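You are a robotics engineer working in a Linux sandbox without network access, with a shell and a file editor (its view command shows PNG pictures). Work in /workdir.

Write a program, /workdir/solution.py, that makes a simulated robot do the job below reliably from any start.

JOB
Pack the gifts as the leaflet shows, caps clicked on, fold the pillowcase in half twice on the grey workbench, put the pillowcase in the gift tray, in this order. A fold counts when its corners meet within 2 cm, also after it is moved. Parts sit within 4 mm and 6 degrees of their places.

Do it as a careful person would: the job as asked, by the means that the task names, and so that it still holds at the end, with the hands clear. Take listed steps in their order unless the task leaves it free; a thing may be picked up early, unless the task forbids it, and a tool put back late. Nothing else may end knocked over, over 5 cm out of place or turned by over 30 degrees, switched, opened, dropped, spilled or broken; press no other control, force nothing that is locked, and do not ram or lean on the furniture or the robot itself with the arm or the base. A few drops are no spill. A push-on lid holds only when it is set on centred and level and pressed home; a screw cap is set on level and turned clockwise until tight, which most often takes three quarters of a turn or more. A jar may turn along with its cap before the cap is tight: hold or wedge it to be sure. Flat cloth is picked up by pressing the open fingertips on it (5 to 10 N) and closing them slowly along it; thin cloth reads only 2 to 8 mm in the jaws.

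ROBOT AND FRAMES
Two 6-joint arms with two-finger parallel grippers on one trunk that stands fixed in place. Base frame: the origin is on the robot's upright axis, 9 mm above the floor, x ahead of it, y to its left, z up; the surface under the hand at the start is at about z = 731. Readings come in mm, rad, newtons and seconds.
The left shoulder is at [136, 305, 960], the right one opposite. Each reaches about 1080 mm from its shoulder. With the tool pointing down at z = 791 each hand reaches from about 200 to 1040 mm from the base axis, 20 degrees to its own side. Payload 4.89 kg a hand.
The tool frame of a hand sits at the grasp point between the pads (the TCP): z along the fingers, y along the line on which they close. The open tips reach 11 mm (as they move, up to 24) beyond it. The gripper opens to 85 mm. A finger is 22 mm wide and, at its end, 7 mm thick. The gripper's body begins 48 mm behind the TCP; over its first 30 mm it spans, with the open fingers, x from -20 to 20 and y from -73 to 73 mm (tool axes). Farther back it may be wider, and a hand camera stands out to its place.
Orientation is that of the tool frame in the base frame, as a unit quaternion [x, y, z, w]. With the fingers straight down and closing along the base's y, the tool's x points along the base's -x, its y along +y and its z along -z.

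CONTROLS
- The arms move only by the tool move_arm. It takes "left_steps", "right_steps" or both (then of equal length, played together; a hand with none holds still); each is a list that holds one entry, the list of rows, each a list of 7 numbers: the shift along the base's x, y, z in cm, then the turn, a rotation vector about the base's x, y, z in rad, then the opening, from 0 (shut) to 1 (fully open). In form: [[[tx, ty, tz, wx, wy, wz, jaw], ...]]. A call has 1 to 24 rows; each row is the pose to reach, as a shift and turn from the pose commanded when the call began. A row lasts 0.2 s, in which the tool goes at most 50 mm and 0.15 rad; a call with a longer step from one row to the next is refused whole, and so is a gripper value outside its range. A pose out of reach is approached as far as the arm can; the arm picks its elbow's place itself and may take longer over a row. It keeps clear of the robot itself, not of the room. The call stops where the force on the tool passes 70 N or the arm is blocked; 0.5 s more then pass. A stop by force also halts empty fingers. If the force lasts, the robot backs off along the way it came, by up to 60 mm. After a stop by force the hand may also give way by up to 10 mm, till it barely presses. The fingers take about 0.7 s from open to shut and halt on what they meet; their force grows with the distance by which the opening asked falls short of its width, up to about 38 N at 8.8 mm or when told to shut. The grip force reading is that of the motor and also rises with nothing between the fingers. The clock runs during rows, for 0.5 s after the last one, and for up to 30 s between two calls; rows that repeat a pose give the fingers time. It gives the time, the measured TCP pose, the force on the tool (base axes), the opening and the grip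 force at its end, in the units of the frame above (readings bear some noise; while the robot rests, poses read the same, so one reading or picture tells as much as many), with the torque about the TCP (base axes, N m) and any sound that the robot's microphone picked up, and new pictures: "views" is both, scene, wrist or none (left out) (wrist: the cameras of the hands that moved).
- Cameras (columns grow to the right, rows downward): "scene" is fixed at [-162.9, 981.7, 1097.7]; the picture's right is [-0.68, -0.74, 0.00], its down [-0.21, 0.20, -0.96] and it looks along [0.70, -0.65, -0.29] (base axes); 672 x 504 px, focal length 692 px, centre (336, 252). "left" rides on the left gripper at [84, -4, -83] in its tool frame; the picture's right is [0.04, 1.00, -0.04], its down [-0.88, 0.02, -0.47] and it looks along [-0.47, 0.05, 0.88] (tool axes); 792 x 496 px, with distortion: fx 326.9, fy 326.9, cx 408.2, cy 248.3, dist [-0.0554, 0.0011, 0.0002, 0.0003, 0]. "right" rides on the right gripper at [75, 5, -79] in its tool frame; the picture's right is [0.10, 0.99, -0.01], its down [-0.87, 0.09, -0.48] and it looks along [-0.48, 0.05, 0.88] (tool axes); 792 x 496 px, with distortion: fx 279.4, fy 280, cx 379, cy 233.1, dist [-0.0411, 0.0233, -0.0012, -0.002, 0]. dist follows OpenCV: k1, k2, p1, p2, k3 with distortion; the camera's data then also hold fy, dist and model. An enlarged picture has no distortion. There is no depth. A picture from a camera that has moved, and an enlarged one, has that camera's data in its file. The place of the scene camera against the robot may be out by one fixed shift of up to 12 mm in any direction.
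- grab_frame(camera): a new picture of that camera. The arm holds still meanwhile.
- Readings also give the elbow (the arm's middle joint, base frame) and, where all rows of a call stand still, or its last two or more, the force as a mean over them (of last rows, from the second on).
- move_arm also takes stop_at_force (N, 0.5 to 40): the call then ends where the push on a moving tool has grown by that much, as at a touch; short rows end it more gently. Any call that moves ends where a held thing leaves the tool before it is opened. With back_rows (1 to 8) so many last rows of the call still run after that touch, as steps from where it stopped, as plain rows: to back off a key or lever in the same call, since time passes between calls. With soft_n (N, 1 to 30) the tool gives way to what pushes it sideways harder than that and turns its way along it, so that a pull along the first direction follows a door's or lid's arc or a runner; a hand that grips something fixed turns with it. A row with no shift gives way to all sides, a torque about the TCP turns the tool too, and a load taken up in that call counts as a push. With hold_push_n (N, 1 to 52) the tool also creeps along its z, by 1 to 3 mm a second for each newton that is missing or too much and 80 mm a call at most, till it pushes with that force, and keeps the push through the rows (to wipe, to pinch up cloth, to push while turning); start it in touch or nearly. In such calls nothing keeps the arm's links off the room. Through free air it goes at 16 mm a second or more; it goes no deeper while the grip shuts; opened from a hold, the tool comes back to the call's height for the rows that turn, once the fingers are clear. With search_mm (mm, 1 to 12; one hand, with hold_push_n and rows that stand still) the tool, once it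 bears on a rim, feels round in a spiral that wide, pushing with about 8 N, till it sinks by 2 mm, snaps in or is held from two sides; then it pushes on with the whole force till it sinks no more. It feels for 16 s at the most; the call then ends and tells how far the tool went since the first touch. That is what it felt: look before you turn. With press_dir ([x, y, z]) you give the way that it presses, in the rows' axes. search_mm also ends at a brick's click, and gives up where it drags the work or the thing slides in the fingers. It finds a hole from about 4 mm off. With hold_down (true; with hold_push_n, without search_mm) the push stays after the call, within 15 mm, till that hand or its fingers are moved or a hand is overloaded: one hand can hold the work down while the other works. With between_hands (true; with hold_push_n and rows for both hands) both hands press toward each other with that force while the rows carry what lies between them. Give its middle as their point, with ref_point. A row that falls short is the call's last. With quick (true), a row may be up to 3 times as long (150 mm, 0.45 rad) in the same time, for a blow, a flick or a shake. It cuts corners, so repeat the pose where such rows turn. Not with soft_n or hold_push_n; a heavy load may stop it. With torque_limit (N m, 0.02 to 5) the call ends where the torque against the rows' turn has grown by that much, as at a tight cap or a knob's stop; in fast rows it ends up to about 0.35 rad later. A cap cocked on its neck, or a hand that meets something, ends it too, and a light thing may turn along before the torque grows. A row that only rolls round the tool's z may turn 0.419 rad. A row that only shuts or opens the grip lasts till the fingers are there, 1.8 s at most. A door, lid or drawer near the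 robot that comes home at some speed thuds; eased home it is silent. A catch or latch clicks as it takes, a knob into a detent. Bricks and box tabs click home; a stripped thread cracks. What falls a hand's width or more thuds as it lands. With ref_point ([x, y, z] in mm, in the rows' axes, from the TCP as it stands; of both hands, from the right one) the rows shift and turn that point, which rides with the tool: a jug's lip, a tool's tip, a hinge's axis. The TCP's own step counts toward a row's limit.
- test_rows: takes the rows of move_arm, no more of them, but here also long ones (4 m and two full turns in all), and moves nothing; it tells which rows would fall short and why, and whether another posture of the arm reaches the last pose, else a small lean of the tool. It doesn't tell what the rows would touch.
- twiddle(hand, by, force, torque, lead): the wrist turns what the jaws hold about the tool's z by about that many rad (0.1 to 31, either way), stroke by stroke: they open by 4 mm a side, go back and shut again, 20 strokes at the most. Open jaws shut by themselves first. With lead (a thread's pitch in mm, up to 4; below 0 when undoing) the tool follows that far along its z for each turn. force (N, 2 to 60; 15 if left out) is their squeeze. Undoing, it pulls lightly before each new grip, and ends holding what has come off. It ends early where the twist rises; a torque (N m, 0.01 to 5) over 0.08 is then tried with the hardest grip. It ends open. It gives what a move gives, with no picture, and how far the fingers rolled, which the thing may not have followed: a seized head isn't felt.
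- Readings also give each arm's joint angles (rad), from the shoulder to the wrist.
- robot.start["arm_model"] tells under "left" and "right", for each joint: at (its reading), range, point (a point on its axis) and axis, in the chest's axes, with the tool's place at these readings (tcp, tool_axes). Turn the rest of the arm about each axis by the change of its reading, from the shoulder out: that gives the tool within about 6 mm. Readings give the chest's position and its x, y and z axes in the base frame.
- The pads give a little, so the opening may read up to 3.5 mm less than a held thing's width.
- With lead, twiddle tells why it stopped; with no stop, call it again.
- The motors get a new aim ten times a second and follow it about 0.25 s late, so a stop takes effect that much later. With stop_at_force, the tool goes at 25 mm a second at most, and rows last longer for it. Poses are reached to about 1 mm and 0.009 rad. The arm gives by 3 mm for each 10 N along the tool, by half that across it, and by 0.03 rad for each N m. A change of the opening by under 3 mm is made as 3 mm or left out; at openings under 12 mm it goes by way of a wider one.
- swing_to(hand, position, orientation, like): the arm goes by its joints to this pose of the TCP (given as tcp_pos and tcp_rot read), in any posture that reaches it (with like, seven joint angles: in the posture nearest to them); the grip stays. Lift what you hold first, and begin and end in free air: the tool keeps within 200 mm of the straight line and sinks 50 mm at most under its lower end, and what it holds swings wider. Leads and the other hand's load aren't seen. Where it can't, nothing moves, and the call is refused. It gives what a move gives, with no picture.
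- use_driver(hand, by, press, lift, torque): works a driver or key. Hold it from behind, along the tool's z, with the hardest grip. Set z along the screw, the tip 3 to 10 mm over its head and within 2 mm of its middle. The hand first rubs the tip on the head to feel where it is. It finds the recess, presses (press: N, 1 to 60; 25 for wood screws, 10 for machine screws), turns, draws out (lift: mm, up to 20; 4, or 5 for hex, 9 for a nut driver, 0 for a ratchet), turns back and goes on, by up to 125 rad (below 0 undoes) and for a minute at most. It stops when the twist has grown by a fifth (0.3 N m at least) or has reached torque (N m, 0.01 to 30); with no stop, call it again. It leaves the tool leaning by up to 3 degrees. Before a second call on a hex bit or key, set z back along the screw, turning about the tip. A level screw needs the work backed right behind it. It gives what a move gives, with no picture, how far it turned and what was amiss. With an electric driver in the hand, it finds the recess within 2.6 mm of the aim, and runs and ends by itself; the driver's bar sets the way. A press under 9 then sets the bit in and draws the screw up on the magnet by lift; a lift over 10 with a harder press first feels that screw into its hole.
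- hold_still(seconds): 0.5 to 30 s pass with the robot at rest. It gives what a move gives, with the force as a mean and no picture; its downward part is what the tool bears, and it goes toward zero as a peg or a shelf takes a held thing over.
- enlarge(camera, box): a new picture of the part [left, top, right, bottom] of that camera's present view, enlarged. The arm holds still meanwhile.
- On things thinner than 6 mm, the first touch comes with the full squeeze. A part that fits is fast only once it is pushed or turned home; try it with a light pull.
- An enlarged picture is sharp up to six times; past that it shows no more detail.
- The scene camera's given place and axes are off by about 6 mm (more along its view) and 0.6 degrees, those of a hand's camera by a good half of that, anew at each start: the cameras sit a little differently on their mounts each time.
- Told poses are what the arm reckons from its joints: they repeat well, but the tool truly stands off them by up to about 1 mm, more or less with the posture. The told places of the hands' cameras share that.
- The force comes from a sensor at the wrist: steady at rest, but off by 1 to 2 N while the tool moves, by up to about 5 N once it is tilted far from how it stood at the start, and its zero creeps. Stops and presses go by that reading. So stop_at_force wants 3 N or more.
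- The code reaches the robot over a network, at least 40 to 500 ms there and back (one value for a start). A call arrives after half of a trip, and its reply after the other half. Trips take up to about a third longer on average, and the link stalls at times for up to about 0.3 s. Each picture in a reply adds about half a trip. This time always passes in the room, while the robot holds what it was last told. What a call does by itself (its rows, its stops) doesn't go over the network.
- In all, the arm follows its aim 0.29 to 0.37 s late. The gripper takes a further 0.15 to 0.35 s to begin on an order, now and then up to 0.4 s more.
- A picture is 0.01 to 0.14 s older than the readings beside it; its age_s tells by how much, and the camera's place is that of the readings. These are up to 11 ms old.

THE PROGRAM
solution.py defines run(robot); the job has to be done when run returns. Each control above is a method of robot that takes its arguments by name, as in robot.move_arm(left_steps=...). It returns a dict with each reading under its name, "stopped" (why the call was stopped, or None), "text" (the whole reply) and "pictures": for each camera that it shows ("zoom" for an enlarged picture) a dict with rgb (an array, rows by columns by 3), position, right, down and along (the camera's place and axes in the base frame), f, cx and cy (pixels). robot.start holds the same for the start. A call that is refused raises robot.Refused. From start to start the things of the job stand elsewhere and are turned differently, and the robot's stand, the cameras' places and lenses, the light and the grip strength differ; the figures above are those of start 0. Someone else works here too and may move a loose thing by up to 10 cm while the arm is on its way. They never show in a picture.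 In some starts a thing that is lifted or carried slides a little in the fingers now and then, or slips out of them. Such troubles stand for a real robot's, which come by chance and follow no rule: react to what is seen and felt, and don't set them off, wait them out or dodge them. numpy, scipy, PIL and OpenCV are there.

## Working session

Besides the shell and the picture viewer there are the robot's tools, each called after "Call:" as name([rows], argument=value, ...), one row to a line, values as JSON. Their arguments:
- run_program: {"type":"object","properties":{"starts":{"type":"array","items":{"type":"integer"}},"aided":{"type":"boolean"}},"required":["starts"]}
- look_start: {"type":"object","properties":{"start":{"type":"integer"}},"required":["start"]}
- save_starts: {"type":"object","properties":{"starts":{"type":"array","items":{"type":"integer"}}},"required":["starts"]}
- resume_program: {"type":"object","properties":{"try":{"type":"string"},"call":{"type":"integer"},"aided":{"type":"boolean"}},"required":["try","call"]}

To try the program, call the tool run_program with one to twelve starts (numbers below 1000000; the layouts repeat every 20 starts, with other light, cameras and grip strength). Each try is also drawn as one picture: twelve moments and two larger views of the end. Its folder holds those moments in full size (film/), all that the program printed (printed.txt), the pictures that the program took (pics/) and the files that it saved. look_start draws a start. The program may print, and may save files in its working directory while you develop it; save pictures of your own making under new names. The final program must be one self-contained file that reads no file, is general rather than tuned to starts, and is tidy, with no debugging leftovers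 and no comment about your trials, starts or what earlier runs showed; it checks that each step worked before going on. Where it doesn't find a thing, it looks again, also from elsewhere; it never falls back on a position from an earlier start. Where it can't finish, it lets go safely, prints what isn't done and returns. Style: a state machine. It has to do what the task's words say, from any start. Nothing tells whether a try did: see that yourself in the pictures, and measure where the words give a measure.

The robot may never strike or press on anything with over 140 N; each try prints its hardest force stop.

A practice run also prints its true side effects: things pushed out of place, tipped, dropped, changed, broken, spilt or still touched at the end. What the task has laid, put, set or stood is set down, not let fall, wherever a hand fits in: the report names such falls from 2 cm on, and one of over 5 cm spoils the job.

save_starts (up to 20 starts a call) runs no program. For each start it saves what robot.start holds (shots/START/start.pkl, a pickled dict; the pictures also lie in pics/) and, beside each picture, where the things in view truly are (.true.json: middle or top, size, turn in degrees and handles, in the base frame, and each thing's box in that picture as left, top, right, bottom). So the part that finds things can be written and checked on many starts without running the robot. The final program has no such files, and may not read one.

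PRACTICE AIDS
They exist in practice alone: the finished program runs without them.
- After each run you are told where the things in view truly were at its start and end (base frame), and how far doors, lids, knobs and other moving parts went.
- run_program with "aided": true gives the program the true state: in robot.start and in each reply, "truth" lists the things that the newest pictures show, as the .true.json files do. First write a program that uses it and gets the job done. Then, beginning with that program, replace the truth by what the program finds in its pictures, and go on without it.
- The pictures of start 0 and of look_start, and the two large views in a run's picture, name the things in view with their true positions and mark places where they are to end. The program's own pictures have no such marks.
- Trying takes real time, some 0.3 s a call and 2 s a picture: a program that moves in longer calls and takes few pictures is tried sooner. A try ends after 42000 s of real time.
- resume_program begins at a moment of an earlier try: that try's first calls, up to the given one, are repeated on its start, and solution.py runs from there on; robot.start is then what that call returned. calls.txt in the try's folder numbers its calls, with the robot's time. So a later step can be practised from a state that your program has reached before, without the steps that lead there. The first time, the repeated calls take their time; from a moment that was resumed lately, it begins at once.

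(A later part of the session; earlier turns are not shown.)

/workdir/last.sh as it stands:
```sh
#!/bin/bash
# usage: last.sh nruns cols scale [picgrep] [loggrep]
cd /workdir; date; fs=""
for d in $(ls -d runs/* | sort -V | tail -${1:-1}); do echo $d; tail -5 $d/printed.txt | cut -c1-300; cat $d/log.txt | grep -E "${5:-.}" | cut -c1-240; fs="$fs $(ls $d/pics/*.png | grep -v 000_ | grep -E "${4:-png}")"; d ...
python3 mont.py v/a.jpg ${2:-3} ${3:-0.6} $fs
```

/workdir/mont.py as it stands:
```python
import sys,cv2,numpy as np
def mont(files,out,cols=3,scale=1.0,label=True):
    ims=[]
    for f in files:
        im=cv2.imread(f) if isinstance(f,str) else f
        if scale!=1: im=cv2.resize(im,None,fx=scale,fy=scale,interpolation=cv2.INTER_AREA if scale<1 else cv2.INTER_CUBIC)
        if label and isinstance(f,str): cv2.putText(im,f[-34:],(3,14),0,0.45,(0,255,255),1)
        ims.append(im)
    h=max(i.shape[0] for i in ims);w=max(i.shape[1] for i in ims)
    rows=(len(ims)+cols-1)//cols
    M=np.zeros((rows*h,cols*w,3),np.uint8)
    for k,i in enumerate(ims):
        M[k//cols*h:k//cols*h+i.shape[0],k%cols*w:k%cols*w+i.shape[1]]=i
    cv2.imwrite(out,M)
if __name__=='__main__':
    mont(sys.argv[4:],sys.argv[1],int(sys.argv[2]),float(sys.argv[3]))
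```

Call:
run_program(starts=[3,4,8,10,13,15], aided=true)

```text
start 3: the program ran to its end; ended at 63 s after 24 calls; force stops 0; side effects: none; picture: runs/012_start3/film.png
truly, at the start (base frame, mm): pillow mist bottle middle [657.0, 317.0, 798.0], turned -26.0 degrees; sleep balm jar middle [437.0, 303.0, 767.0], turned 163.0 degrees; lavender oil bottle middle [507.0, 359.0, 786.0], turned -45.0 degrees; white spray cap middle [639.0, 359.0, 758.0], turned -110.0 degrees; balm lid middle [490.0, 230.0, 752.0], turned 162.0 degrees; pillowcase middle [558.0, -12.0, 737.0], its own corners [[353.0, 146.0, 737.0], [351.0, -156.0, 737.0], [754.0, -163.0, 738.0], [756.0, 138.0, 737.0]], 100% lying open; grey workbench top [732.0, -41.0, 736.0], turned -90.0 degrees; gift tray top [497.0, -377.0, 740.0], turned -90.0 degrees; small gift board middle [562.0, 317.0, 740.0], turned -63.0 degrees; gift tray middle [539.0, -377.0, 757.0], turned -90.0 degrees
truly, at the end (base frame, mm): pillow mist bottle middle [657.0, 317.0, 798.0], turned -26.0 degrees; sleep balm jar middle [437.0, 303.0, 767.0], turned 163.0 degrees; lavender oil bottle middle [507.0, 359.0, 786.0], turned -45.0 degrees; white spray cap middle [639.0, 359.0, 758.0], turned -110.0 degrees; balm lid middle [490.0, 230.0, 752.0], turned 162.0 degrees; pillowcase middle [516.0, -12.0, 742.0], its own corners [[645.0, -49.0, 737.0], [616.0, -57.0, 737.0], [612.0, -68.0, 737.0], [620.0, -69.0, 741.0]], 28% lying open; grey workbench top [732.0, -41.0, 736.0], turned -90.0 degrees; gift tray top [497.0, -377.0, 740.0], turned -90.0 degrees; gift tray middle [539.0, -377.0, 757.0], turned -90.0 degrees; small gift board middle [562.0, 317.0, 740.0], turned -63.0 degrees

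start 4: the program ran to its end; ended at 57 s after 24 calls; force stops 0; side effects: none; picture: runs/012_start4/film.png
truly, at the start (base frame, mm): pillow mist bottle middle [480.0, 418.0, 795.0], turned -55.0 degrees; sleep balm jar middle [420.0, 324.0, 759.0], turned -165.0 degrees; lavender oil bottle middle [671.0, 408.0, 784.0], turned -78.0 degrees; white spray cap middle [567.0, 419.0, 759.0], turned 160.0 degrees; balm lid middle [593.0, 349.0, 754.0], turned -82.0 degrees; pillowcase middle [576.0, 43.0, 738.0], its own corners [[369.0, 198.0, 739.0], [372.0, -104.0, 739.0], [774.0, -105.0, 740.0], [772.0, 196.0, 739.0]], 100% lying open; grey workbench top [751.0, 16.0, 738.0], turned -89.0 degrees; gift tray top [525.0, -323.0, 742.0], turned -89.0 degrees; gift tray middle [562.0, -323.0, 757.0], turned -89.0 degrees; small gift board middle [555.0, 390.0, 742.0], turned -106.0 degrees; gift set leaflet middle [945.0, 4.0, 875.0], turned -80.0 degrees
truly, at the end (base frame, mm): pillow mist bottle middle [480.0, 418.0, 795.0], turned -55.0 degrees; sleep balm jar middle [420.0, 324.0, 759.0], turned -165.0 degrees; lavender oil bottle middle [671.0, 408.0, 784.0], turned -78.0 degrees; white spray cap middle [567.0, 419.0, 759.0], turned 160.0 degrees; balm lid middle [593.0, 349.0, 754.0], turned -82.0 degrees; pillowcase middle [544.0, 49.0, 744.0], its own corners [[653.0, 1.0, 739.0], [642.0, -21.0, 739.0], [635.0, -32.0, 739.0], [642.0, -7.0, 745.0]], 28% lying open; grey workbench top [751.0, 16.0, 738.0], turned -89.0 degrees; gift tray top [525.0, -323.0, 742.0], turned -89.0 degrees; gift tray middle [562.0, -323.0, 757.0], turned -89.0 degrees; small gift board middle [555.0, 390.0, 742.0], turned -106.0 degrees; gift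 set leaflet middle [945.0, 4.0, 875.0], turned -80.0 degrees

start 8: the program ran to its end; ended at 52 s after 24 calls; force stops 0; side effects: none; picture: runs/012_start8/film.png
truly, at the start (base frame, mm): pillow mist bottle middle [598.0, 461.0, 810.0], turned 132.0 degrees; sleep balm jar middle [416.0, 514.0, 777.0], turned -55.0 degrees; lavender oil bottle middle [451.0, 429.0, 798.0], turned -88.0 degrees; white spray cap middle [553.0, 418.0, 772.0], turned -125.0 degrees; balm lid middle [656.0, 378.0, 766.0], turned 75.0 degrees; pillowcase middle [612.0, 130.0, 750.0], its own corners [[399.0, 278.0, 750.0], [412.0, -23.0, 750.0], [815.0, -11.0, 752.0], [802.0, 290.0, 750.0]], 100% lying open; grey workbench top [787.0, 110.0, 750.0], turned -87.0 degrees; gift tray top [570.0, -237.0, 753.0], turned -87.0 degrees; small gift board middle [560.0, 448.0, 754.0], turned -95.0 degrees; gift tray middle [610.0, -235.0, 769.0], turned -87.0 degrees
truly, at the end (base frame, mm): pillow mist bottle middle [598.0, 461.0, 810.0], turned 132.0 degrees; sleep balm jar middle [416.0, 514.0, 777.0], turned -55.0 degrees; lavender oil bottle middle [451.0, 429.0, 798.0], turned -88.0 degrees; white spray cap middle [553.0, 418.0, 772.0], turned -125.0 degrees; balm lid middle [656.0, 378.0, 766.0], turned 75.0 degrees; pillowcase middle [572.0, 126.0, 754.0], its own corners [[679.0, 59.0, 752.0], [675.0, 70.0, 750.0], [668.0, 60.0, 750.0], [666.0, 55.0, 755.0]], 27% lying open; grey workbench top [787.0, 110.0, 750.0], turned -87.0 degrees; small gift board middle [560.0, 448.0, 754.0], turned -95.0 degrees; gift tray middle [610.0, -235.0, 769.0], turned -87.0 degrees

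start 10: the program ran to its end; ended at 58 s after 27 calls; force stops 0; side effects: none; picture: runs/012_start10/film.png
truly, at the start (base frame, mm): pillow mist bottle middle [697.0, 281.0, 799.0], turned 156.0 degrees; sleep balm jar middle [488.0, 337.0, 768.0], turned 90.0 degrees; lavender oil bottle middle [733.0, 214.0, 787.0], turned -3.0 degrees; white spray cap middle [728.0, 346.0, 762.0], turned -174.0 degrees; balm lid middle [611.0, 272.0, 756.0], turned -81.0 degrees; pillowcase middle [609.0, -26.0, 741.0], its own corners [[428.0, 158.0, 741.0], [385.0, -140.0, 741.0], [783.0, -202.0, 743.0], [826.0, 96.0, 741.0]], 100% lying open; grey workbench top [778.0, -79.0, 740.0], turned -98.0 degrees; gift tray top [501.0, -380.0, 744.0], turned -98.0 degrees; small gift board middle [634.0, 313.0, 744.0], turned -109.0 degrees; gift tray middle [540.0, -385.0, 760.0], turned -98.0 degrees
truly, at the end (base frame, mm): pillow mist bottle middle [697.0, 281.0, 799.0], turned 156.0 degrees; sleep balm jar middle [488.0, 337.0, 768.0], turned 90.0 degrees; lavender oil bottle middle [733.0, 214.0, 787.0], turned -3.0 degrees; white spray cap middle [728.0, 346.0, 762.0], turned -174.0 degrees; balm lid middle [611.0, 272.0, 756.0], turned -81.0 degrees; pillowcase middle [576.0, -29.0, 745.0], its own corners [[690.0, -82.0, 742.0], [671.0, -98.0, 743.0], [670.0, -107.0, 741.0], [677.0, -85.0, 747.0]], 28% lying open; grey workbench top [778.0, -79.0, 740.0], turned -98.0 degrees; gift tray middle [540.0, -385.0, 760.0], turned -98.0 degrees; small gift board middle [634.0, 313.0, 744.0], turned -109.0 degrees

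start 13: the program ran to its end; ended at 54 s after 24 calls; force stops 0; side effects: none; picture: runs/012_start13/film.png
truly, at the start (base frame, mm): pillow mist bottle middle [616.0, 467.0, 796.0], turned 94.0 degrees; sleep balm jar middle [378.0, 436.0, 765.0], turned -8.0 degrees; lavender oil bottle middle [450.0, 527.0, 784.0], turned -128.0 degrees; white spray cap middle [457.0, 462.0, 756.0], turned -153.0 degrees; balm lid middle [496.0, 393.0, 746.0], turned -2.0 degrees; pillowcase middle [614.0, 148.0, 734.0], its own corners [[378.0, 253.0, 734.0], [448.0, -41.0, 734.0], [841.0, 48.0, 735.0], [771.0, 341.0, 734.0]], 100% lying open; grey workbench top [791.0, 161.0, 733.0], turned -76.0 degrees; gift tray top [641.0, -221.0, 737.0], turned -76.0 degrees; small gift board middle [493.0, 489.0, 737.0], turned -68.0 degrees; gift tray middle [682.0, -211.0, 754.0], turned -76.0 degrees
truly, at the end (base frame, mm): pillow mist bottle middle [616.0, 467.0, 796.0], turned 94.0 degrees; sleep balm jar middle [378.0, 436.0, 765.0], turned -8.0 degrees; lavender oil bottle middle [450.0, 527.0, 784.0], turned -128.0 degrees; white spray cap middle [457.0, 462.0, 756.0], turned -153.0 degrees; balm lid middle [496.0, 393.0, 746.0], turned -2.0 degrees; pillowcase middle [590.0, 172.0, 739.0], its own corners [[716.0, 181.0, 734.0], [651.0, 149.0, 734.0], [685.0, 91.0, 734.0], [678.0, 89.0, 738.0]], 31% lying open; grey workbench top [791.0, 161.0, 733.0], turned -76.0 degrees; small gift board middle [493.0, 489.0, 737.0], turned -68.0 degrees; gift tray middle [682.0, -211.0, 754.0], turned -76.0 degrees

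start 15: the program ran to its end; ended at 57 s after 27 calls; force stops 0; side effects: none; picture: runs/012_start15/film.png
truly, at the start (base frame, mm): pillow mist bottle middle [499.0, 318.0, 779.0], turned 36.0 degrees; sleep balm jar middle [786.0, 440.0, 751.0], turned -68.0 degrees; lavender oil bottle middle [582.0, 460.0, 776.0], turned -146.0 degrees; white spray cap middle [630.0, 378.0, 752.0], turned -155.0 degrees; balm lid middle [707.0, 410.0, 746.0], turned 17.0 degrees; pillowcase middle [627.0, 47.0, 731.0], its own corners [[441.0, 227.0, 731.0], [406.0, -73.0, 731.0], [805.0, -124.0, 733.0], [840.0, 175.0, 731.0]], 100% lying open; grey workbench top [797.0, -1.0, 731.0], turned -96.0 degrees; gift tray top [531.0, -309.0, 734.0], turned -96.0 degrees; small gift board middle [637.0, 389.0, 735.0], turned -109.0 degrees; gift tray middle [567.0, -313.0, 749.0], turned -96.0 degrees
truly, at the end (base frame, mm): pillow mist bottle middle [499.0, 318.0, 779.0], turned 36.0 degrees; sleep balm jar middle [786.0, 440.0, 751.0], turned -68.0 degrees; lavender oil bottle middle [582.0, 460.0, 776.0], turned -146.0 degrees; white spray cap middle [630.0, 378.0, 752.0], turned -155.0 degrees; balm lid middle [707.0, 410.0, 746.0], turned 17.0 degrees; pillowcase middle [599.0, 51.0, 738.0], its own corners [[720.0, 9.0, 731.0], [695.0, -14.0, 732.0], [690.0, -25.0, 731.0], [697.0, -12.0, 736.0]], 28% lying open; grey workbench top [797.0, -1.0, 731.0], turned -96.0 degrees; gift tray top [531.0, -309.0, 734.0], turned -96.0 degrees; gift tray middle [567.0, -313.0, 749.0], turned -96.0 degrees; small gift board middle [637.0, 389.0, 735.0], turned -109.0 degrees; gift set leaflet middle [976.0, -174.0, 858.0], turned -81.0 degrees
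```

```bash
cd /workdir; ./last.sh 6 4 0.7 "zoom" "CLOTH|lift|limit|block|refus" | sed -E 's/[lr]:\[[^]]*\] F\[[^]]*\]//g'; python3 mont.py v/a.jpg 4 0.65 $(for d in $(ls -d runs/* | sort -V | tail -6); do ls $d/pics/*.png | tail -4; done)
```

```text
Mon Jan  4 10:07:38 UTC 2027
runs/012_start3
[4] lift t=14.5 real=35  o2.4 g24.6  o2.4 g25.2  
CLOTH done [[701, -37, 737], [415, -132, 737], [409, -136, 739], [694, -38, 739]] top 752.0 open 0.54 d03 7 d12 7 d01 301 d23 301 d02 308 d13 294
[15] lift t=46.6 real=134  o3.7 g9.0  o3.7 g24.6  
CLOTH lift [[675, -31, 737], [449, -119, 737], [450, -123, 740], [658, -41, 739]] top 799.0 open 0.4 d03 20 d12 5 d01 243 d23 224 d02 243 d13 223
CLOTH hang [[706, -36, 737], [706, -42, 763], [708, -49, 769], [723, -39, 770]] top 914.0 open 0.1 d03 37 d12 9 d01 27 d23 18 d02 35 d13 19
CLOTH laid [[648, -55, 737], [617, -59, 737], [612, -69, 737], [622, -73, 741]] top 772.0 open 0.27 d03 32 d12 11 d01 31 d23 11 d02 39 d13 15
CLOTH done [[645, -49, 737], [616, -57, 737], [612, -68, 737], [620, -69, 741]] top 772.0 open 0.28 d03 32 d12 12 d01 30 d23 9 d02 38 d13 13
runs/012_start4
[4] lift t=12.8 real=41  o2.9 g13.5  o2.3 g10.4  
CLOTH done [[719, 17, 739], [433, -76, 739], [430, -81, 742], [715, 18, 741]] top 755.0 open 0.54 d03 5 d12 7 d01 301 d23 302 d02 305 d13 297
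[15] lift t=44.4 real=151  o2.9 g39.7  o11.6 g38.6  
CLOTH lift [[685, 21, 739], [473, -71, 740], [471, -75, 742], [679, 20, 741]] top 800.0 open 0.4 d03 6 d12 5 d01 231 d23 229 d02 235 d13 225
CLOTH hang [[717, 24, 749], [723, 4, 767], [715, -4, 770], [722, 23, 765]] top 915.0 open 0.08 d03 17 d12 12 d01 28 d23 28 d02 35 d13 19
CLOTH laid [[653, 1, 739], [642, -21, 739], [636, -31, 739], [642, -6, 745]] top 769.0 open 0.27 d03 14 d12 12 d01 25 d23 26 d02 36 d13 16
CLOTH done [[653, 1, 739], [642, -21, 739], [635, -32, 739], [642, -7, 745]] top 773.0 open 0.28 d03 15 d12 13 d01 25 d23 27 d02 38 d13 15
runs/012_start8
[4] lift t=12.4 real=36  o2.3 g17.9  o2.3 g7.8  
CLOTH done [[754, 104, 750], [468, 10, 751], [463, 6, 753], [748, 104, 752]] top 765.0 open 0.53 d03 6 d12 7 d01 301 d23 301 d02 307 d13 295
[15] lift t=39.7 real=129  o3.5 g42.0  o7.5 g37.8  
CLOTH lift [[709, 88, 750], [504, 26, 751], [502, 24, 753], [699, 86, 752]] top 816.0 open 0.37 d03 10 d12 3 d01 214 d23 207 d02 217 d13 204
CLOTH hang [[765, 91, 778], [746, 92, 777], [744, 86, 783], [768, 93, 793]] top 931.0 open 0.09 d03 15 d12 9 d01 19 d23 27 d02 22 d13 27
CLOTH laid [[678, 60, 752], [675, 71, 750], [668, 61, 750], [666, 56, 755]] top 786.0 open 0.24 d03 13 d12 12 d01 12 d23 7 d02 10 d13 18
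CLOTH done [[679, 59, 752], [675, 70, 750], [668, 60, 750], [666, 55, 755]] top 781.0 open 0.27 d03 14 d12 12 d01 12 d23 7 d02 11 d13 18
runs/012_start10
[4] lift t=13.1 real=35  o2.8 g6.5  o2.8 g4.9  
CLOTH done [[753, -47, 741], [467, -142, 742], [463, -146, 744], [748, -46, 743]] top 758.0 open 0.53 d03 5 d12 6 d01 301 d23 302 d02 306 d13 297
[18] lift t=44.8 real=132  o3.1 g33.4  o3.7 g33.4  
CLOTH lift [[718, -45, 741], [506, -129, 742], [507, -135, 745], [707, -46, 743]] top 807.0 open 0.4 d03 11 d12 7 d01 228 d23 219 d02 229 d13 217
CLOTH hang [[746, -64, 759], [741, -74, 777], [741, -84, 780], [762, -58, 774]] top 922.0 open 0.1 d03 23 d12 10 d01 21 d23 34 d02 29 d13 27
CLOTH laid [[691, -86, 742], [671, -101, 743], [669, -110, 741], [677, -89, 747]] top 777.0 open 0.26 d03 15 d12 9 d01 25 d23 23 d02 33 d13 14
CLOTH done [[690, -82, 742], [671, -98, 743], [670, -107, 741], [677, -85, 747]] top 766.0 open 0.28 d03 14 d12 9 d01 25 d23 24 d02 32 d13 15
runs/012_start13
[4] lift t=13.2 real=35  o2.8 g8.5  o2.8 g4.0  
CLOTH done [[759, 117, 734], [473, 21, 734], [467, 17, 736], [752, 117, 736]] top 749.0 open 0.53 d03 7 d12 7 d01 302 d23 302 d02 309 d13 295
[15] lift t=40.4 real=120  o8.0 g20.0  o11.5 g19.6  
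CLOTH lift [[732, 108, 734], [490, 33, 735], [487, 31, 737], [721, 103, 736]] top 789.0 open 0.44 d03 12 d12 4 d01 253 d23 245 d02 257 d13 241
CLOTH hang [[721, 162, 734], [661, 155, 734], [729, 108, 751], [764, 122, 759]] top 904.0 open 0.14 d03 64 d12 84 d01 60 d23 39 d02 57 d13 111
CLOTH laid [[716, 181, 734], [651, 148, 734], [686, 91, 734], [679, 87, 739]] top 762.0 open 0.3 d03 101 d12 67 d01 73 d23 9 d02 95 d13 67
CLOTH done [[716, 181, 734], [651, 149, 734], [685, 91, 734], [678, 89, 738]] top 762.0 open 0.31 d03 100 d12 67 d01 72 d23 8 d02 95 d13 66
runs/012_start15
[4] lift t=12.7 real=40  o2.6 g7.2  o2.3 g15.6  
CLOTH done [[771, 25, 731], [484, -69, 732], [481, -73, 735], [765, 26, 734]] top 748.0 open 0.53 d03 7 d12 6 d01 302 d23 301 d02 306 d13 297
[18] lift t=44.7 real=157  o6.9 g20.2  o4.0 g14.8  
CLOTH lift [[751, 32, 731], [530, -63, 733], [530, -67, 736], [728, 16, 733]] top 801.0 open 0.42 d03 28 d12 5 d01 241 d23 215 d02 242 d13 213
CLOTH hang [[806, 32, 737], [772, 2, 764], [770, -4, 767], [801, 22, 767]] top 915.0 open 0.11 d03 32 d12 7 d01 53 d23 40 d02 59 d13 35
CLOTH laid [[719, 4, 731], [694, -18, 732], [689, -29, 731], [695, -16, 737]] top 771.0 open 0.26 d03 32 d12 12 d01 33 d23 16 d02 45 d13 5
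CLOTH done [[720, 9, 731], [695, -14, 732], [690, -25, 731], [697, -12, 736]] top 764.0 open 0.28 d03 32 d12 12 d01 34 d23 16 d02 45 d13 5
```

View /workdir/v/a.jpg

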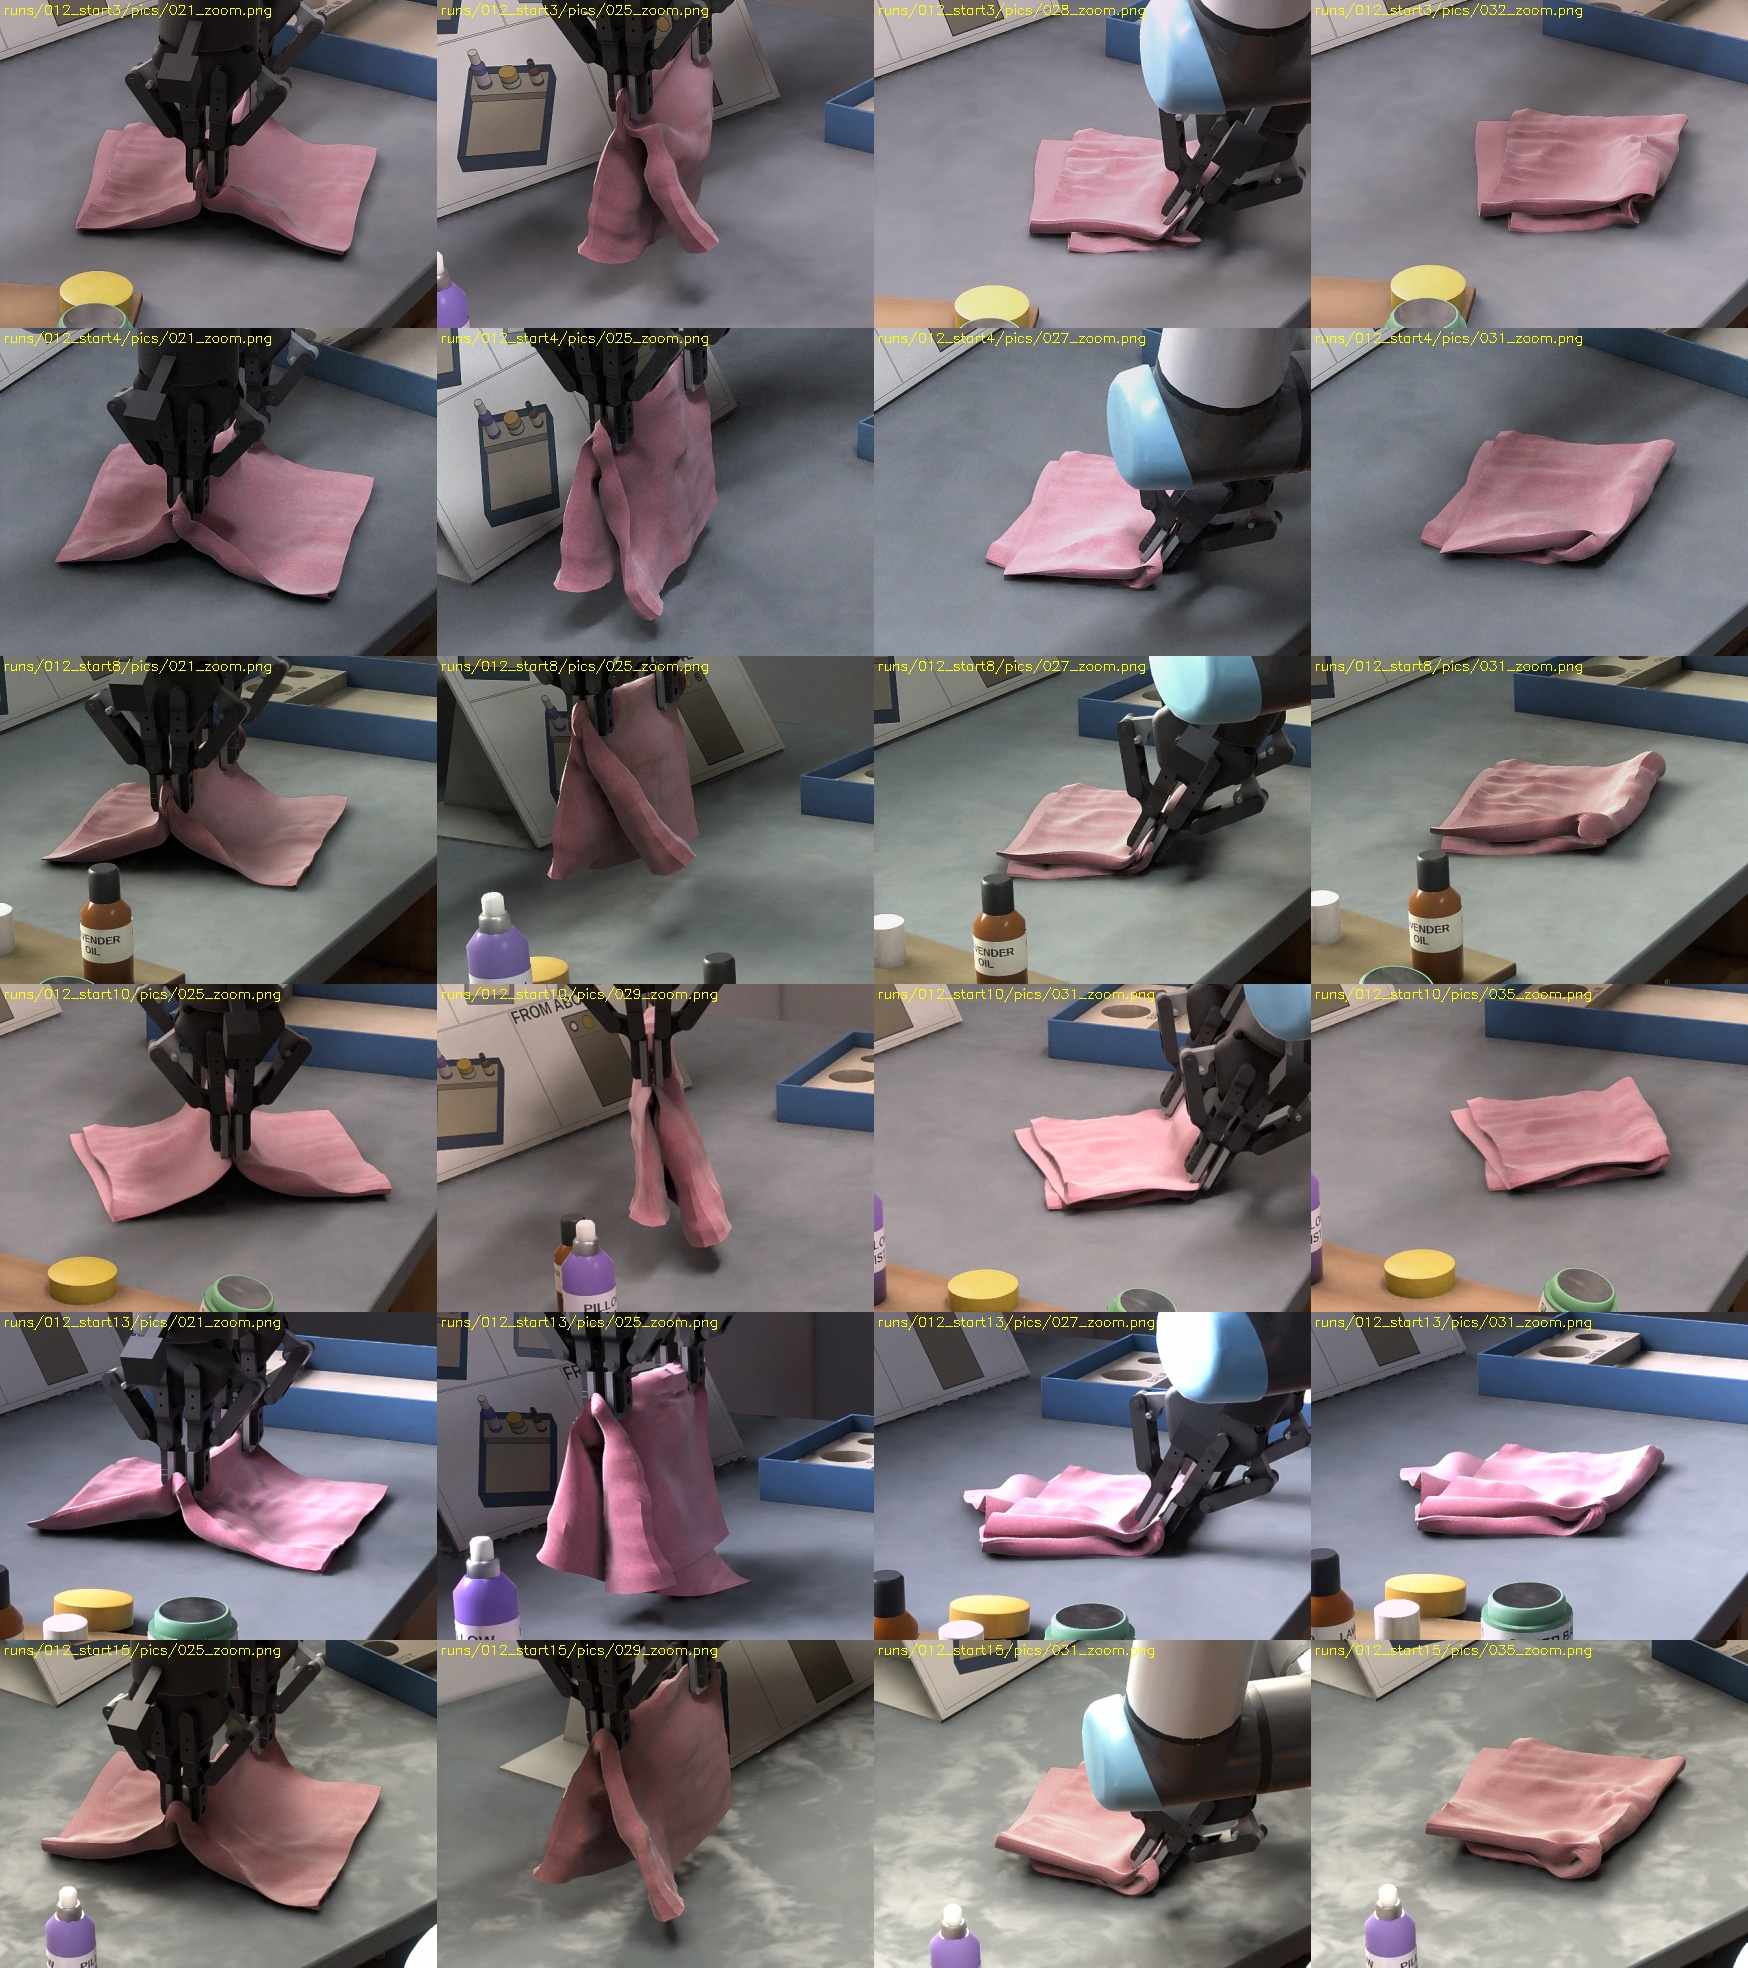

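```bash
cd /workdir && ls && ls exp runs | head -80 && cat exp/base.py && cat exp/hf.py
```

```text
exp
last.sh
mont.py
pics
runs
shots
solution.py
src
start0
v
exp:
base.py
c1.py
c2.py
c3.py
c4.py
c5.py
c6.py
c7.py
c8.py
hf.py
kin.py
t1.py

runs:
003_start0
004_start4
005_start4
006_start19
006_start3
006_start4
007_start10
007_start12
007_start2
007_start3
007_start4
007_start8
008_start10
008_start12
008_start2
008_start3
008_start4
008_start8
009_start10
009_start12
009_start2
009_start3
009_start4
009_start8
010_start10
010_start12
010_start2
010_start3
010_start4
010_start8
011_start12
011_start3
011_start4
012_start10
012_start13
012_start15
012_start3
012_start4
012_start8
import time, pickle
import numpy as np, cv2
from scipy.spatial.transform import Rotation as R
np.set_printoptions(precision=1, suppress=True, linewidth=150)
HANDS=('left','right')
DOWN=R.from_quat([0,1,0,0])
Z=np.array([0,0,1.])
def down(yaw=0.0): return R.from_rotvec([0,0,yaw])*DOWN
def unit(v): v=np.asarray(v,float); return v/np.linalg.norm(v)
class Rig:
    def __init__(s,robot):
        s.robot=robot; s.last=robot.start; s.truth={}; s.t0=time.time(); s.n=0
        s.take(robot.start,False)
        s.aim={h:s.pose(h) for h in HANDS}
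        s.jaw={h:(0.0 if s.last[h+'_gripper_force']>10 else min(85.,s.last[h+'_opening'])) for h in HANDS}
    def take(s,r,count=True):
        s.n+=count
        if 'left_tcp_pos' in r: s.last=r
        for t in r.get('truth') or []:
            s.truth[t['name']+('_top' if 'top' in t else '')]=t
        return r
    def pose(s,h): return np.array(s.last[h+'_tcp_pos']),R.from_quat(s.last[h+'_tcp_rot'])
    def log(s,tag,hands=HANDS):
        r=s.last
        extra={k:v for k,v in r.items() if not k.startswith(('left','right','chest','stopped')) and k not in('text','pictures','truth','time_s','stopped','arm_model')}
        print(f"[{s.n}] {tag} t={r['time_s']} real={time.time()-s.t0:.0f}",*[f"{h[0]}:{r[h+'_tcp_pos']} F{r[h+'_contact_force']} o{r[h+'_opening']} g{r[h+'_gripper_force']}" for h in hands],(r['stopped'] or '')[:90],extra or '')
    def play(s,paths,views=None,**kw):
        n=max(len(p) for p in paths.values())
        paths={h:p+[p[-1]]*(n-len(p)) for h,p in paths.items()}
        out={h:[] for h in paths}; prev={h:(*s.aim[h],s.jaw[h]) for h in paths}
        for k in range(n):
            m=max(len(s.line(h,*paths[h][k],step=48,turn=0.145,start=prev[h])) for h in paths)
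            for h in paths:
                out[h]+=s.line(h,*paths[h][k],n=m,start=prev[h]); prev[h]=paths[h][k]
        paths=out; n=max(len(p) for p in paths.values())
        for a in range(0,n,24):
            args={}
            for h,p in paths.items():
                p=p+[p[-1]]*(n-len(p)); p0,r0=s.aim[h]
                args[h+'_steps']=[[[*((q-p0)/10).tolist(),*(r*r0.inv()).as_rotvec().tolist(),float(j/85)] for q,r,j in p[a:a+24]]]
            if views and a+24>=n: args['views']=views
            r=s.take(s.robot.move_arm(**args,**kw))
            for h,p in paths.items():
                q,ro,j=p[min(a+23,len(p)-1)]
                s.jaw[h]=j
                s.aim[h]=s.pose(h) if (r['stopped'] or 'hold_push_n' in kw or 'soft_n' in kw) else (q,ro)
            if r['stopped']: break
        return r
    def line(s,h,pos=None,rot=None,jaw=None,step=40,turn=0.14,n=None,start=None):
        p0,r0=start[:2] if start else s.aim[h]
        pos=p0 if pos is None else np.array(pos,float); rot=r0 if rot is None else rot
        jaw=(start[2] if start else s.jaw[h]) if jaw is None else jaw
        w=(rot*r0.inv()).as_rotvec()
        n=n or max(1,int(np.ceil(max(np.linalg.norm(pos-p0)/step,np.linalg.norm(w)/turn))))
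        return [(p0+(pos-p0)*k/n,R.from_rotvec(w*k/n)*r0,jaw) for k in range(1,n+1)]
    def go(s,h,pos=None,rot=None,jaw=None,step=40,turn=0.14,n=None,**kw):
        return s.play({h:s.line(h,pos,rot,jaw,step,turn,n)},**kw)
    def shot(s,cam): return s.take(s.robot.grab_frame(camera=cam))['pictures'][cam]
    def zoom(s,cam,box): return s.take(s.robot.enlarge(camera=cam,box=[int(b) for b in box]))['pictures']['zoom']
    def scene_zoom(s,p,half):
        if not hasattr(s,'sc'): s.sc=s.robot.start['pictures'].get('scene') or s.shot('scene')
        c=s.sc; d=np.array(p)-c['position']; z=d@c['along']
        u=c['cx']+c['f']*(d@c['right'])/z; v=c['cy']+c['f']*(d@c['down'])/z; k=half*c['f']/z
        return s.zoom('scene',[max(0,u-k),max(0,v-k*.75),min(671,u+k),min(503,v+k*.75)])

def cloth_report(g,tag=''):
    t=g.truth['pillowcase']; c=np.array(t['own_corners'])
    d=lambda i,j: round(float(np.linalg.norm(c[i]-c[j])))
    print('CLOTH',tag,c.astype(int).tolist(),'top',t['top_z'],'open',t['lies_open'],'d03',d(0,3),'d12',d(1,2),'d01',d(0,1),'d23',d(2,3),'d02',d(0,2),'d13',d(1,3))
def print(*a):
    open('log.txt','a').write(' '.join(str(x) for x in a)+'\n')
LAYOUT={0:(865,203),1:(812,-96),2:(688,-114),3:(732,-41),4:(751,16),5:(811,-63),6:(765,-158),7:(862,-156),8:(787,110),9:(850,-212),10:(778,-79),11:(862,142),12:(764,-238),13:(791,161),14:(868,172),15:(797,-1),16:(773,-71),17:(780,75),18:(720,-15),19:(753,52)}
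def which(g):
    p=np.array(g.truth['grey workbench_top']['top'][:2]); return min(LAYOUT,key=lambda k:np.linalg.norm(p-LAYOUT[k]))
def tip(w): return 24-57.15*(1-np.sqrt(1-((w/2-6)/57.15)**2))
def pinch(g,hs,opening,mode,zt):
    if isinstance(mode,tuple):
        try:
            g.play({h:[(*g.aim[h],opening)]*6+[(*g.aim[h],j) for j in np.linspace(opening,0,mode[1]+1)[1:]] for h in hs},hold_push_n=mode[0]); g.log('pinch')
        except g.robot.Refused as e:
            print('refused',e); pinch(g,hs,opening,mode[0]/2,zt)
    else:
        for h in hs:
            g.go(h,g.aim[h][0]-Z*20,step=1.5,stop_at_force=4); g.log('touch',[h])
        P={}
        for h in hs:
            p,r=g.aim[h]; p=p-Z*mode
            P[h]=[(p,r,opening)]*2
        g.play(P); g.log('press')
        P={}
        for h in hs:
            p,r=g.aim[h]
            P[h]=[(p+Z*(tip(j)-tip(opening)+0.02*k),r,j) for k,j in enumerate(np.linspace(opening,0,6)[1:])]
        g.play(P); g.log('pinch')
def yaw_of(v): return np.arctan2(v[1],v[0])
def rz(a): return R.from_rotvec([0,0,a])
def hangfold(g,c,u,half_span,drop,op,mode,zt,turn,c2,sgn,pics=False,extra=0,ratio=1.25):
    # u points from the right hand to the left hand
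    S={'left':1,'right':-1}
    def pose(h,c,u,z,tilt=0):
        v=np.cross(u,Z)
        r=R.from_rotvec(u*tilt)*down(yaw_of(-u*S[h]))
        return (np.array([c[0],c[1],zt+z])+u*S[h]*half_span-r.apply([0,0,24]),r)
    g.play({h:g.line(h,*pose(h,c,u,110),op) for h in HANDS}); g.log('above')
    g.play({h:g.line(h,*pose(h,c,u,5)) for h in HANDS}); g.log('near')
    pinch(g,HANDS,op,mode,zt)
    g.play({h:g.line(h,*pose(h,c,u,40),step=15) for h in HANDS}); g.log('lift')
    if pics: g.scene_zoom(np.r_[c[:2],zt+20],180); cloth_report(g,'lift')
    if min(g.last[h+'_opening'] for h in HANDS)<1: return False
    g.play({h:g.line(h,*pose(h,c,u,drop+5),step=25) for h in HANDS})
    u2=rz(turn).apply(u); d=np.cross(u2,Z)*sgn
    end=c2+d*drop/2; beg=end-d*drop*ratio
    T=np.linspace(0,1,9)[1:]
    g.play({h:[(*pose(h,c+(beg-c)*t,rz(turn*t).apply(u),drop+5),0) for t in T] for h in HANDS}); g.log('hang')
    if pics: g.scene_zoom(np.r_[beg[:2],zt+80],180); cloth_report(g,'hang')
    T=np.linspace(0,1,17)[1:]
    g.play({h:[(*pose(h,beg+(end-beg)*t,u2,drop+5+(12-drop-5)*t,0.5*t*sgn),0) for t in T] for h in HANDS}); g.log('laid')
    if pics: g.scene_zoom(np.r_[c2[:2],zt+20],180); cloth_report(g,'laid')
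    g.play({h:g.line(h,g.aim[h][0]+Z*5,jaw=24) for h in HANDS})
    g.play({h:g.line(h,g.aim[h][0]+d*25+Z*10,step=10)+g.line(h,*pose(h,end,u2,200),start=(g.aim[h][0]+d*25+Z*10,g.aim[h][1],24)) for h in HANDS})
    g.scene_zoom(np.r_[c2[:2],zt],180); cloth_report(g,'done')
    return u2,d
```

```bash
cd /workdir && cat exp/c8.py && cat exp/kin.py && cat last.sh && cat mont.py
```

```text
def corners(g): return np.array(g.truth['pillowcase']['own_corners'])
def run(robot):
    g=Rig(robot)
    op2,mode2,a,b={4:(70,(10,2),20,150),3:(70,(10,2),20,165),10:(70,5.0,20,180),8:(85,(10,3),25,160),13:(56,(12,1),20,155),15:(60,6.0,25,160)}[which(g)]
    C=corners(g); zt=g.truth['grey workbench_top']['top'][2]
    nl,nr,fr,fl=C
    ex=unit((fl+fr-nl-nr)*[1,1,0]); ey=np.cross(Z,ex)
    c=C.mean(0)
    o=hangfold(g,c,ey,130,200,48,(8,1),zt,np.radians(-72)-yaw_of(ex),c-ex*25,-1)
    if not o: return
    C=corners(g); nl,nr,fr,fl=C
    u=unit((nl+fl-nr-fr)*[1,1,0]); d=-np.cross(u,Z)
    c2=C.mean(0)+d*(a+b)/2
    u2=d*np.sign(d[1])
    g.play({h:g.line(h,np.r_[c2[:2],zt+220]+u2*s*140,down(yaw_of(-u2*s))) for h,s in (('left',1),('right',-1))})
    hangfold(g,c2,u2,(b-a)/2,150,op2,mode2,zt,0,c,-1,True,ratio=1.4)
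def segment_gap(a0, a1, b0, b1):
    t = np.linspace(0, 1, 12)[:, None]
    pts = a0 + t * (a1 - a0)
    d = b1 - b0
    s = np.clip((pts - b0) @ d / max(d @ d, 1e-9), 0, 1)
    return np.linalg.norm(pts - b0 - s[:, None] * d, axis=1).min()
class Arm:
    def __init__(self, model, chest):
        pt = np.array(model['point']) + chest; ax = np.array(model['axis'])
        n = ax[1]
        across = lambda v: np.linalg.norm(v - (v @ n) * n)
        self.base = pt[0]
        self.offsets = [(pt[k] - pt[0]) @ n for k in (1, 3, 5)]
        self.upper = across(pt[3] - pt[1]); self.fore = across(pt[4] - pt[3])
        self.wrist = abs((pt[6] - pt[5]) @ ax[5])
        self.hand = abs((np.array(model['tcp']) + chest - pt[5]) @ ax[6])
        self.roll_limit = model['range'][6][1]
    def solve(self, pos, rot):
        x, y, a = rot.as_matrix().T
        w = pos - self.hand * a
        d = w - self.base; rho = np.hypot(d[0], d[1])
        if rho < abs(self.offsets[2]) + 60: return None
        phi = np.arctan2(d[1], d[0]) - np.arcsin(self.offsets[2] / rho)
        e = np.array([np.cos(phi), np.sin(phi), 0]); n = np.cross(Z, e)
        if abs(a @ n) > 0.96: return None
        u = unit(np.cross(a, n)); v = w - self.wrist * u
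        r, h = (v - self.base) @ e, (v - self.base)[2]; span = np.hypot(r, h)
        spare = min(self.upper + self.fore - span, span - 150)
        if spare < 0: return None
        lift = np.arctan2(h, r) + np.arccos((span**2 + self.upper**2 - self.fore**2) / (2 * span * self.upper))
        elbow = self.base + self.upper * (np.cos(lift) * e + np.sin(lift) * Z)
        roll = np.arctan2(np.cross(-u, x) @ a, -u @ x)
        o1, o2, o3 = (o * n for o in self.offsets); side = unit(o3)
        links = [(self.base + o1, elbow + o1, 62), (elbow + o1 + side*10, elbow + o2, 62), (elbow + o2, v - o3 + o2, 45),
                 (v - o3 + o2 - side * 15, v + side * 15, 45), (v, w, 42), (w - a * 15, w + a * 150, 42),
                 (pos - a * 55 - y * 45, pos - a * 55 + y * 45, 25), (pos - a * 110 + x * 30, pos - a * 90 + x * 88, 25)]
        return dict(spare=spare, roll=roll, links=links, phi=phi, pitch=np.arctan2(u[2], u@e))
def arms_gap(A, B):
    return min(segment_gap(a0, a1, b0, b1) - ra - rb for a0, a1, ra in A['links'] for b0, b1, rb in B['links'])
#!/bin/bash
# usage: last.sh nruns cols scale [picgrep] [loggrep]
cd /workdir; date; fs=""
for d in $(ls -d runs/* | sort -V | tail -${1:-1}); do echo $d; tail -5 $d/printed.txt | cut -c1-300; cat $d/log.txt | grep -E "${5:-.}" | cut -c1-240; fs="$fs $(ls $d/pics/*.png | grep -v 000_ | grep -E "${4:-png}")"; done
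python3 mont.py v/a.jpg ${2:-3} ${3:-0.6} $fs
import sys,cv2,numpy as np
def mont(files,out,cols=3,scale=1.0,label=True):
    ims=[]
    for f in files:
        im=cv2.imread(f) if isinstance(f,str) else f
        if scale!=1: im=cv2.resize(im,None,fx=scale,fy=scale,interpolation=cv2.INTER_AREA if scale<1 else cv2.INTER_CUBIC)
        if label and isinstance(f,str): cv2.putText(im,f[-34:],(3,14),0,0.45,(0,255,255),1)
        ims.append(im)
    h=max(i.shape[0] for i in ims);w=max(i.shape[1] for i in ims)
    rows=(len(ims)+cols-1)//cols
    M=np.zeros((rows*h,cols*w,3),np.uint8)
    for k,i in enumerate(ims):
        M[k//cols*h:k//cols*h+i.shape[0],k%cols*w:k%cols*w+i.shape[1]]=i
    cv2.imwrite(out,M)
if __name__=='__main__':
    mont(sys.argv[4:],sys.argv[1],int(sys.argv[2]),float(sys.argv[3]))
```

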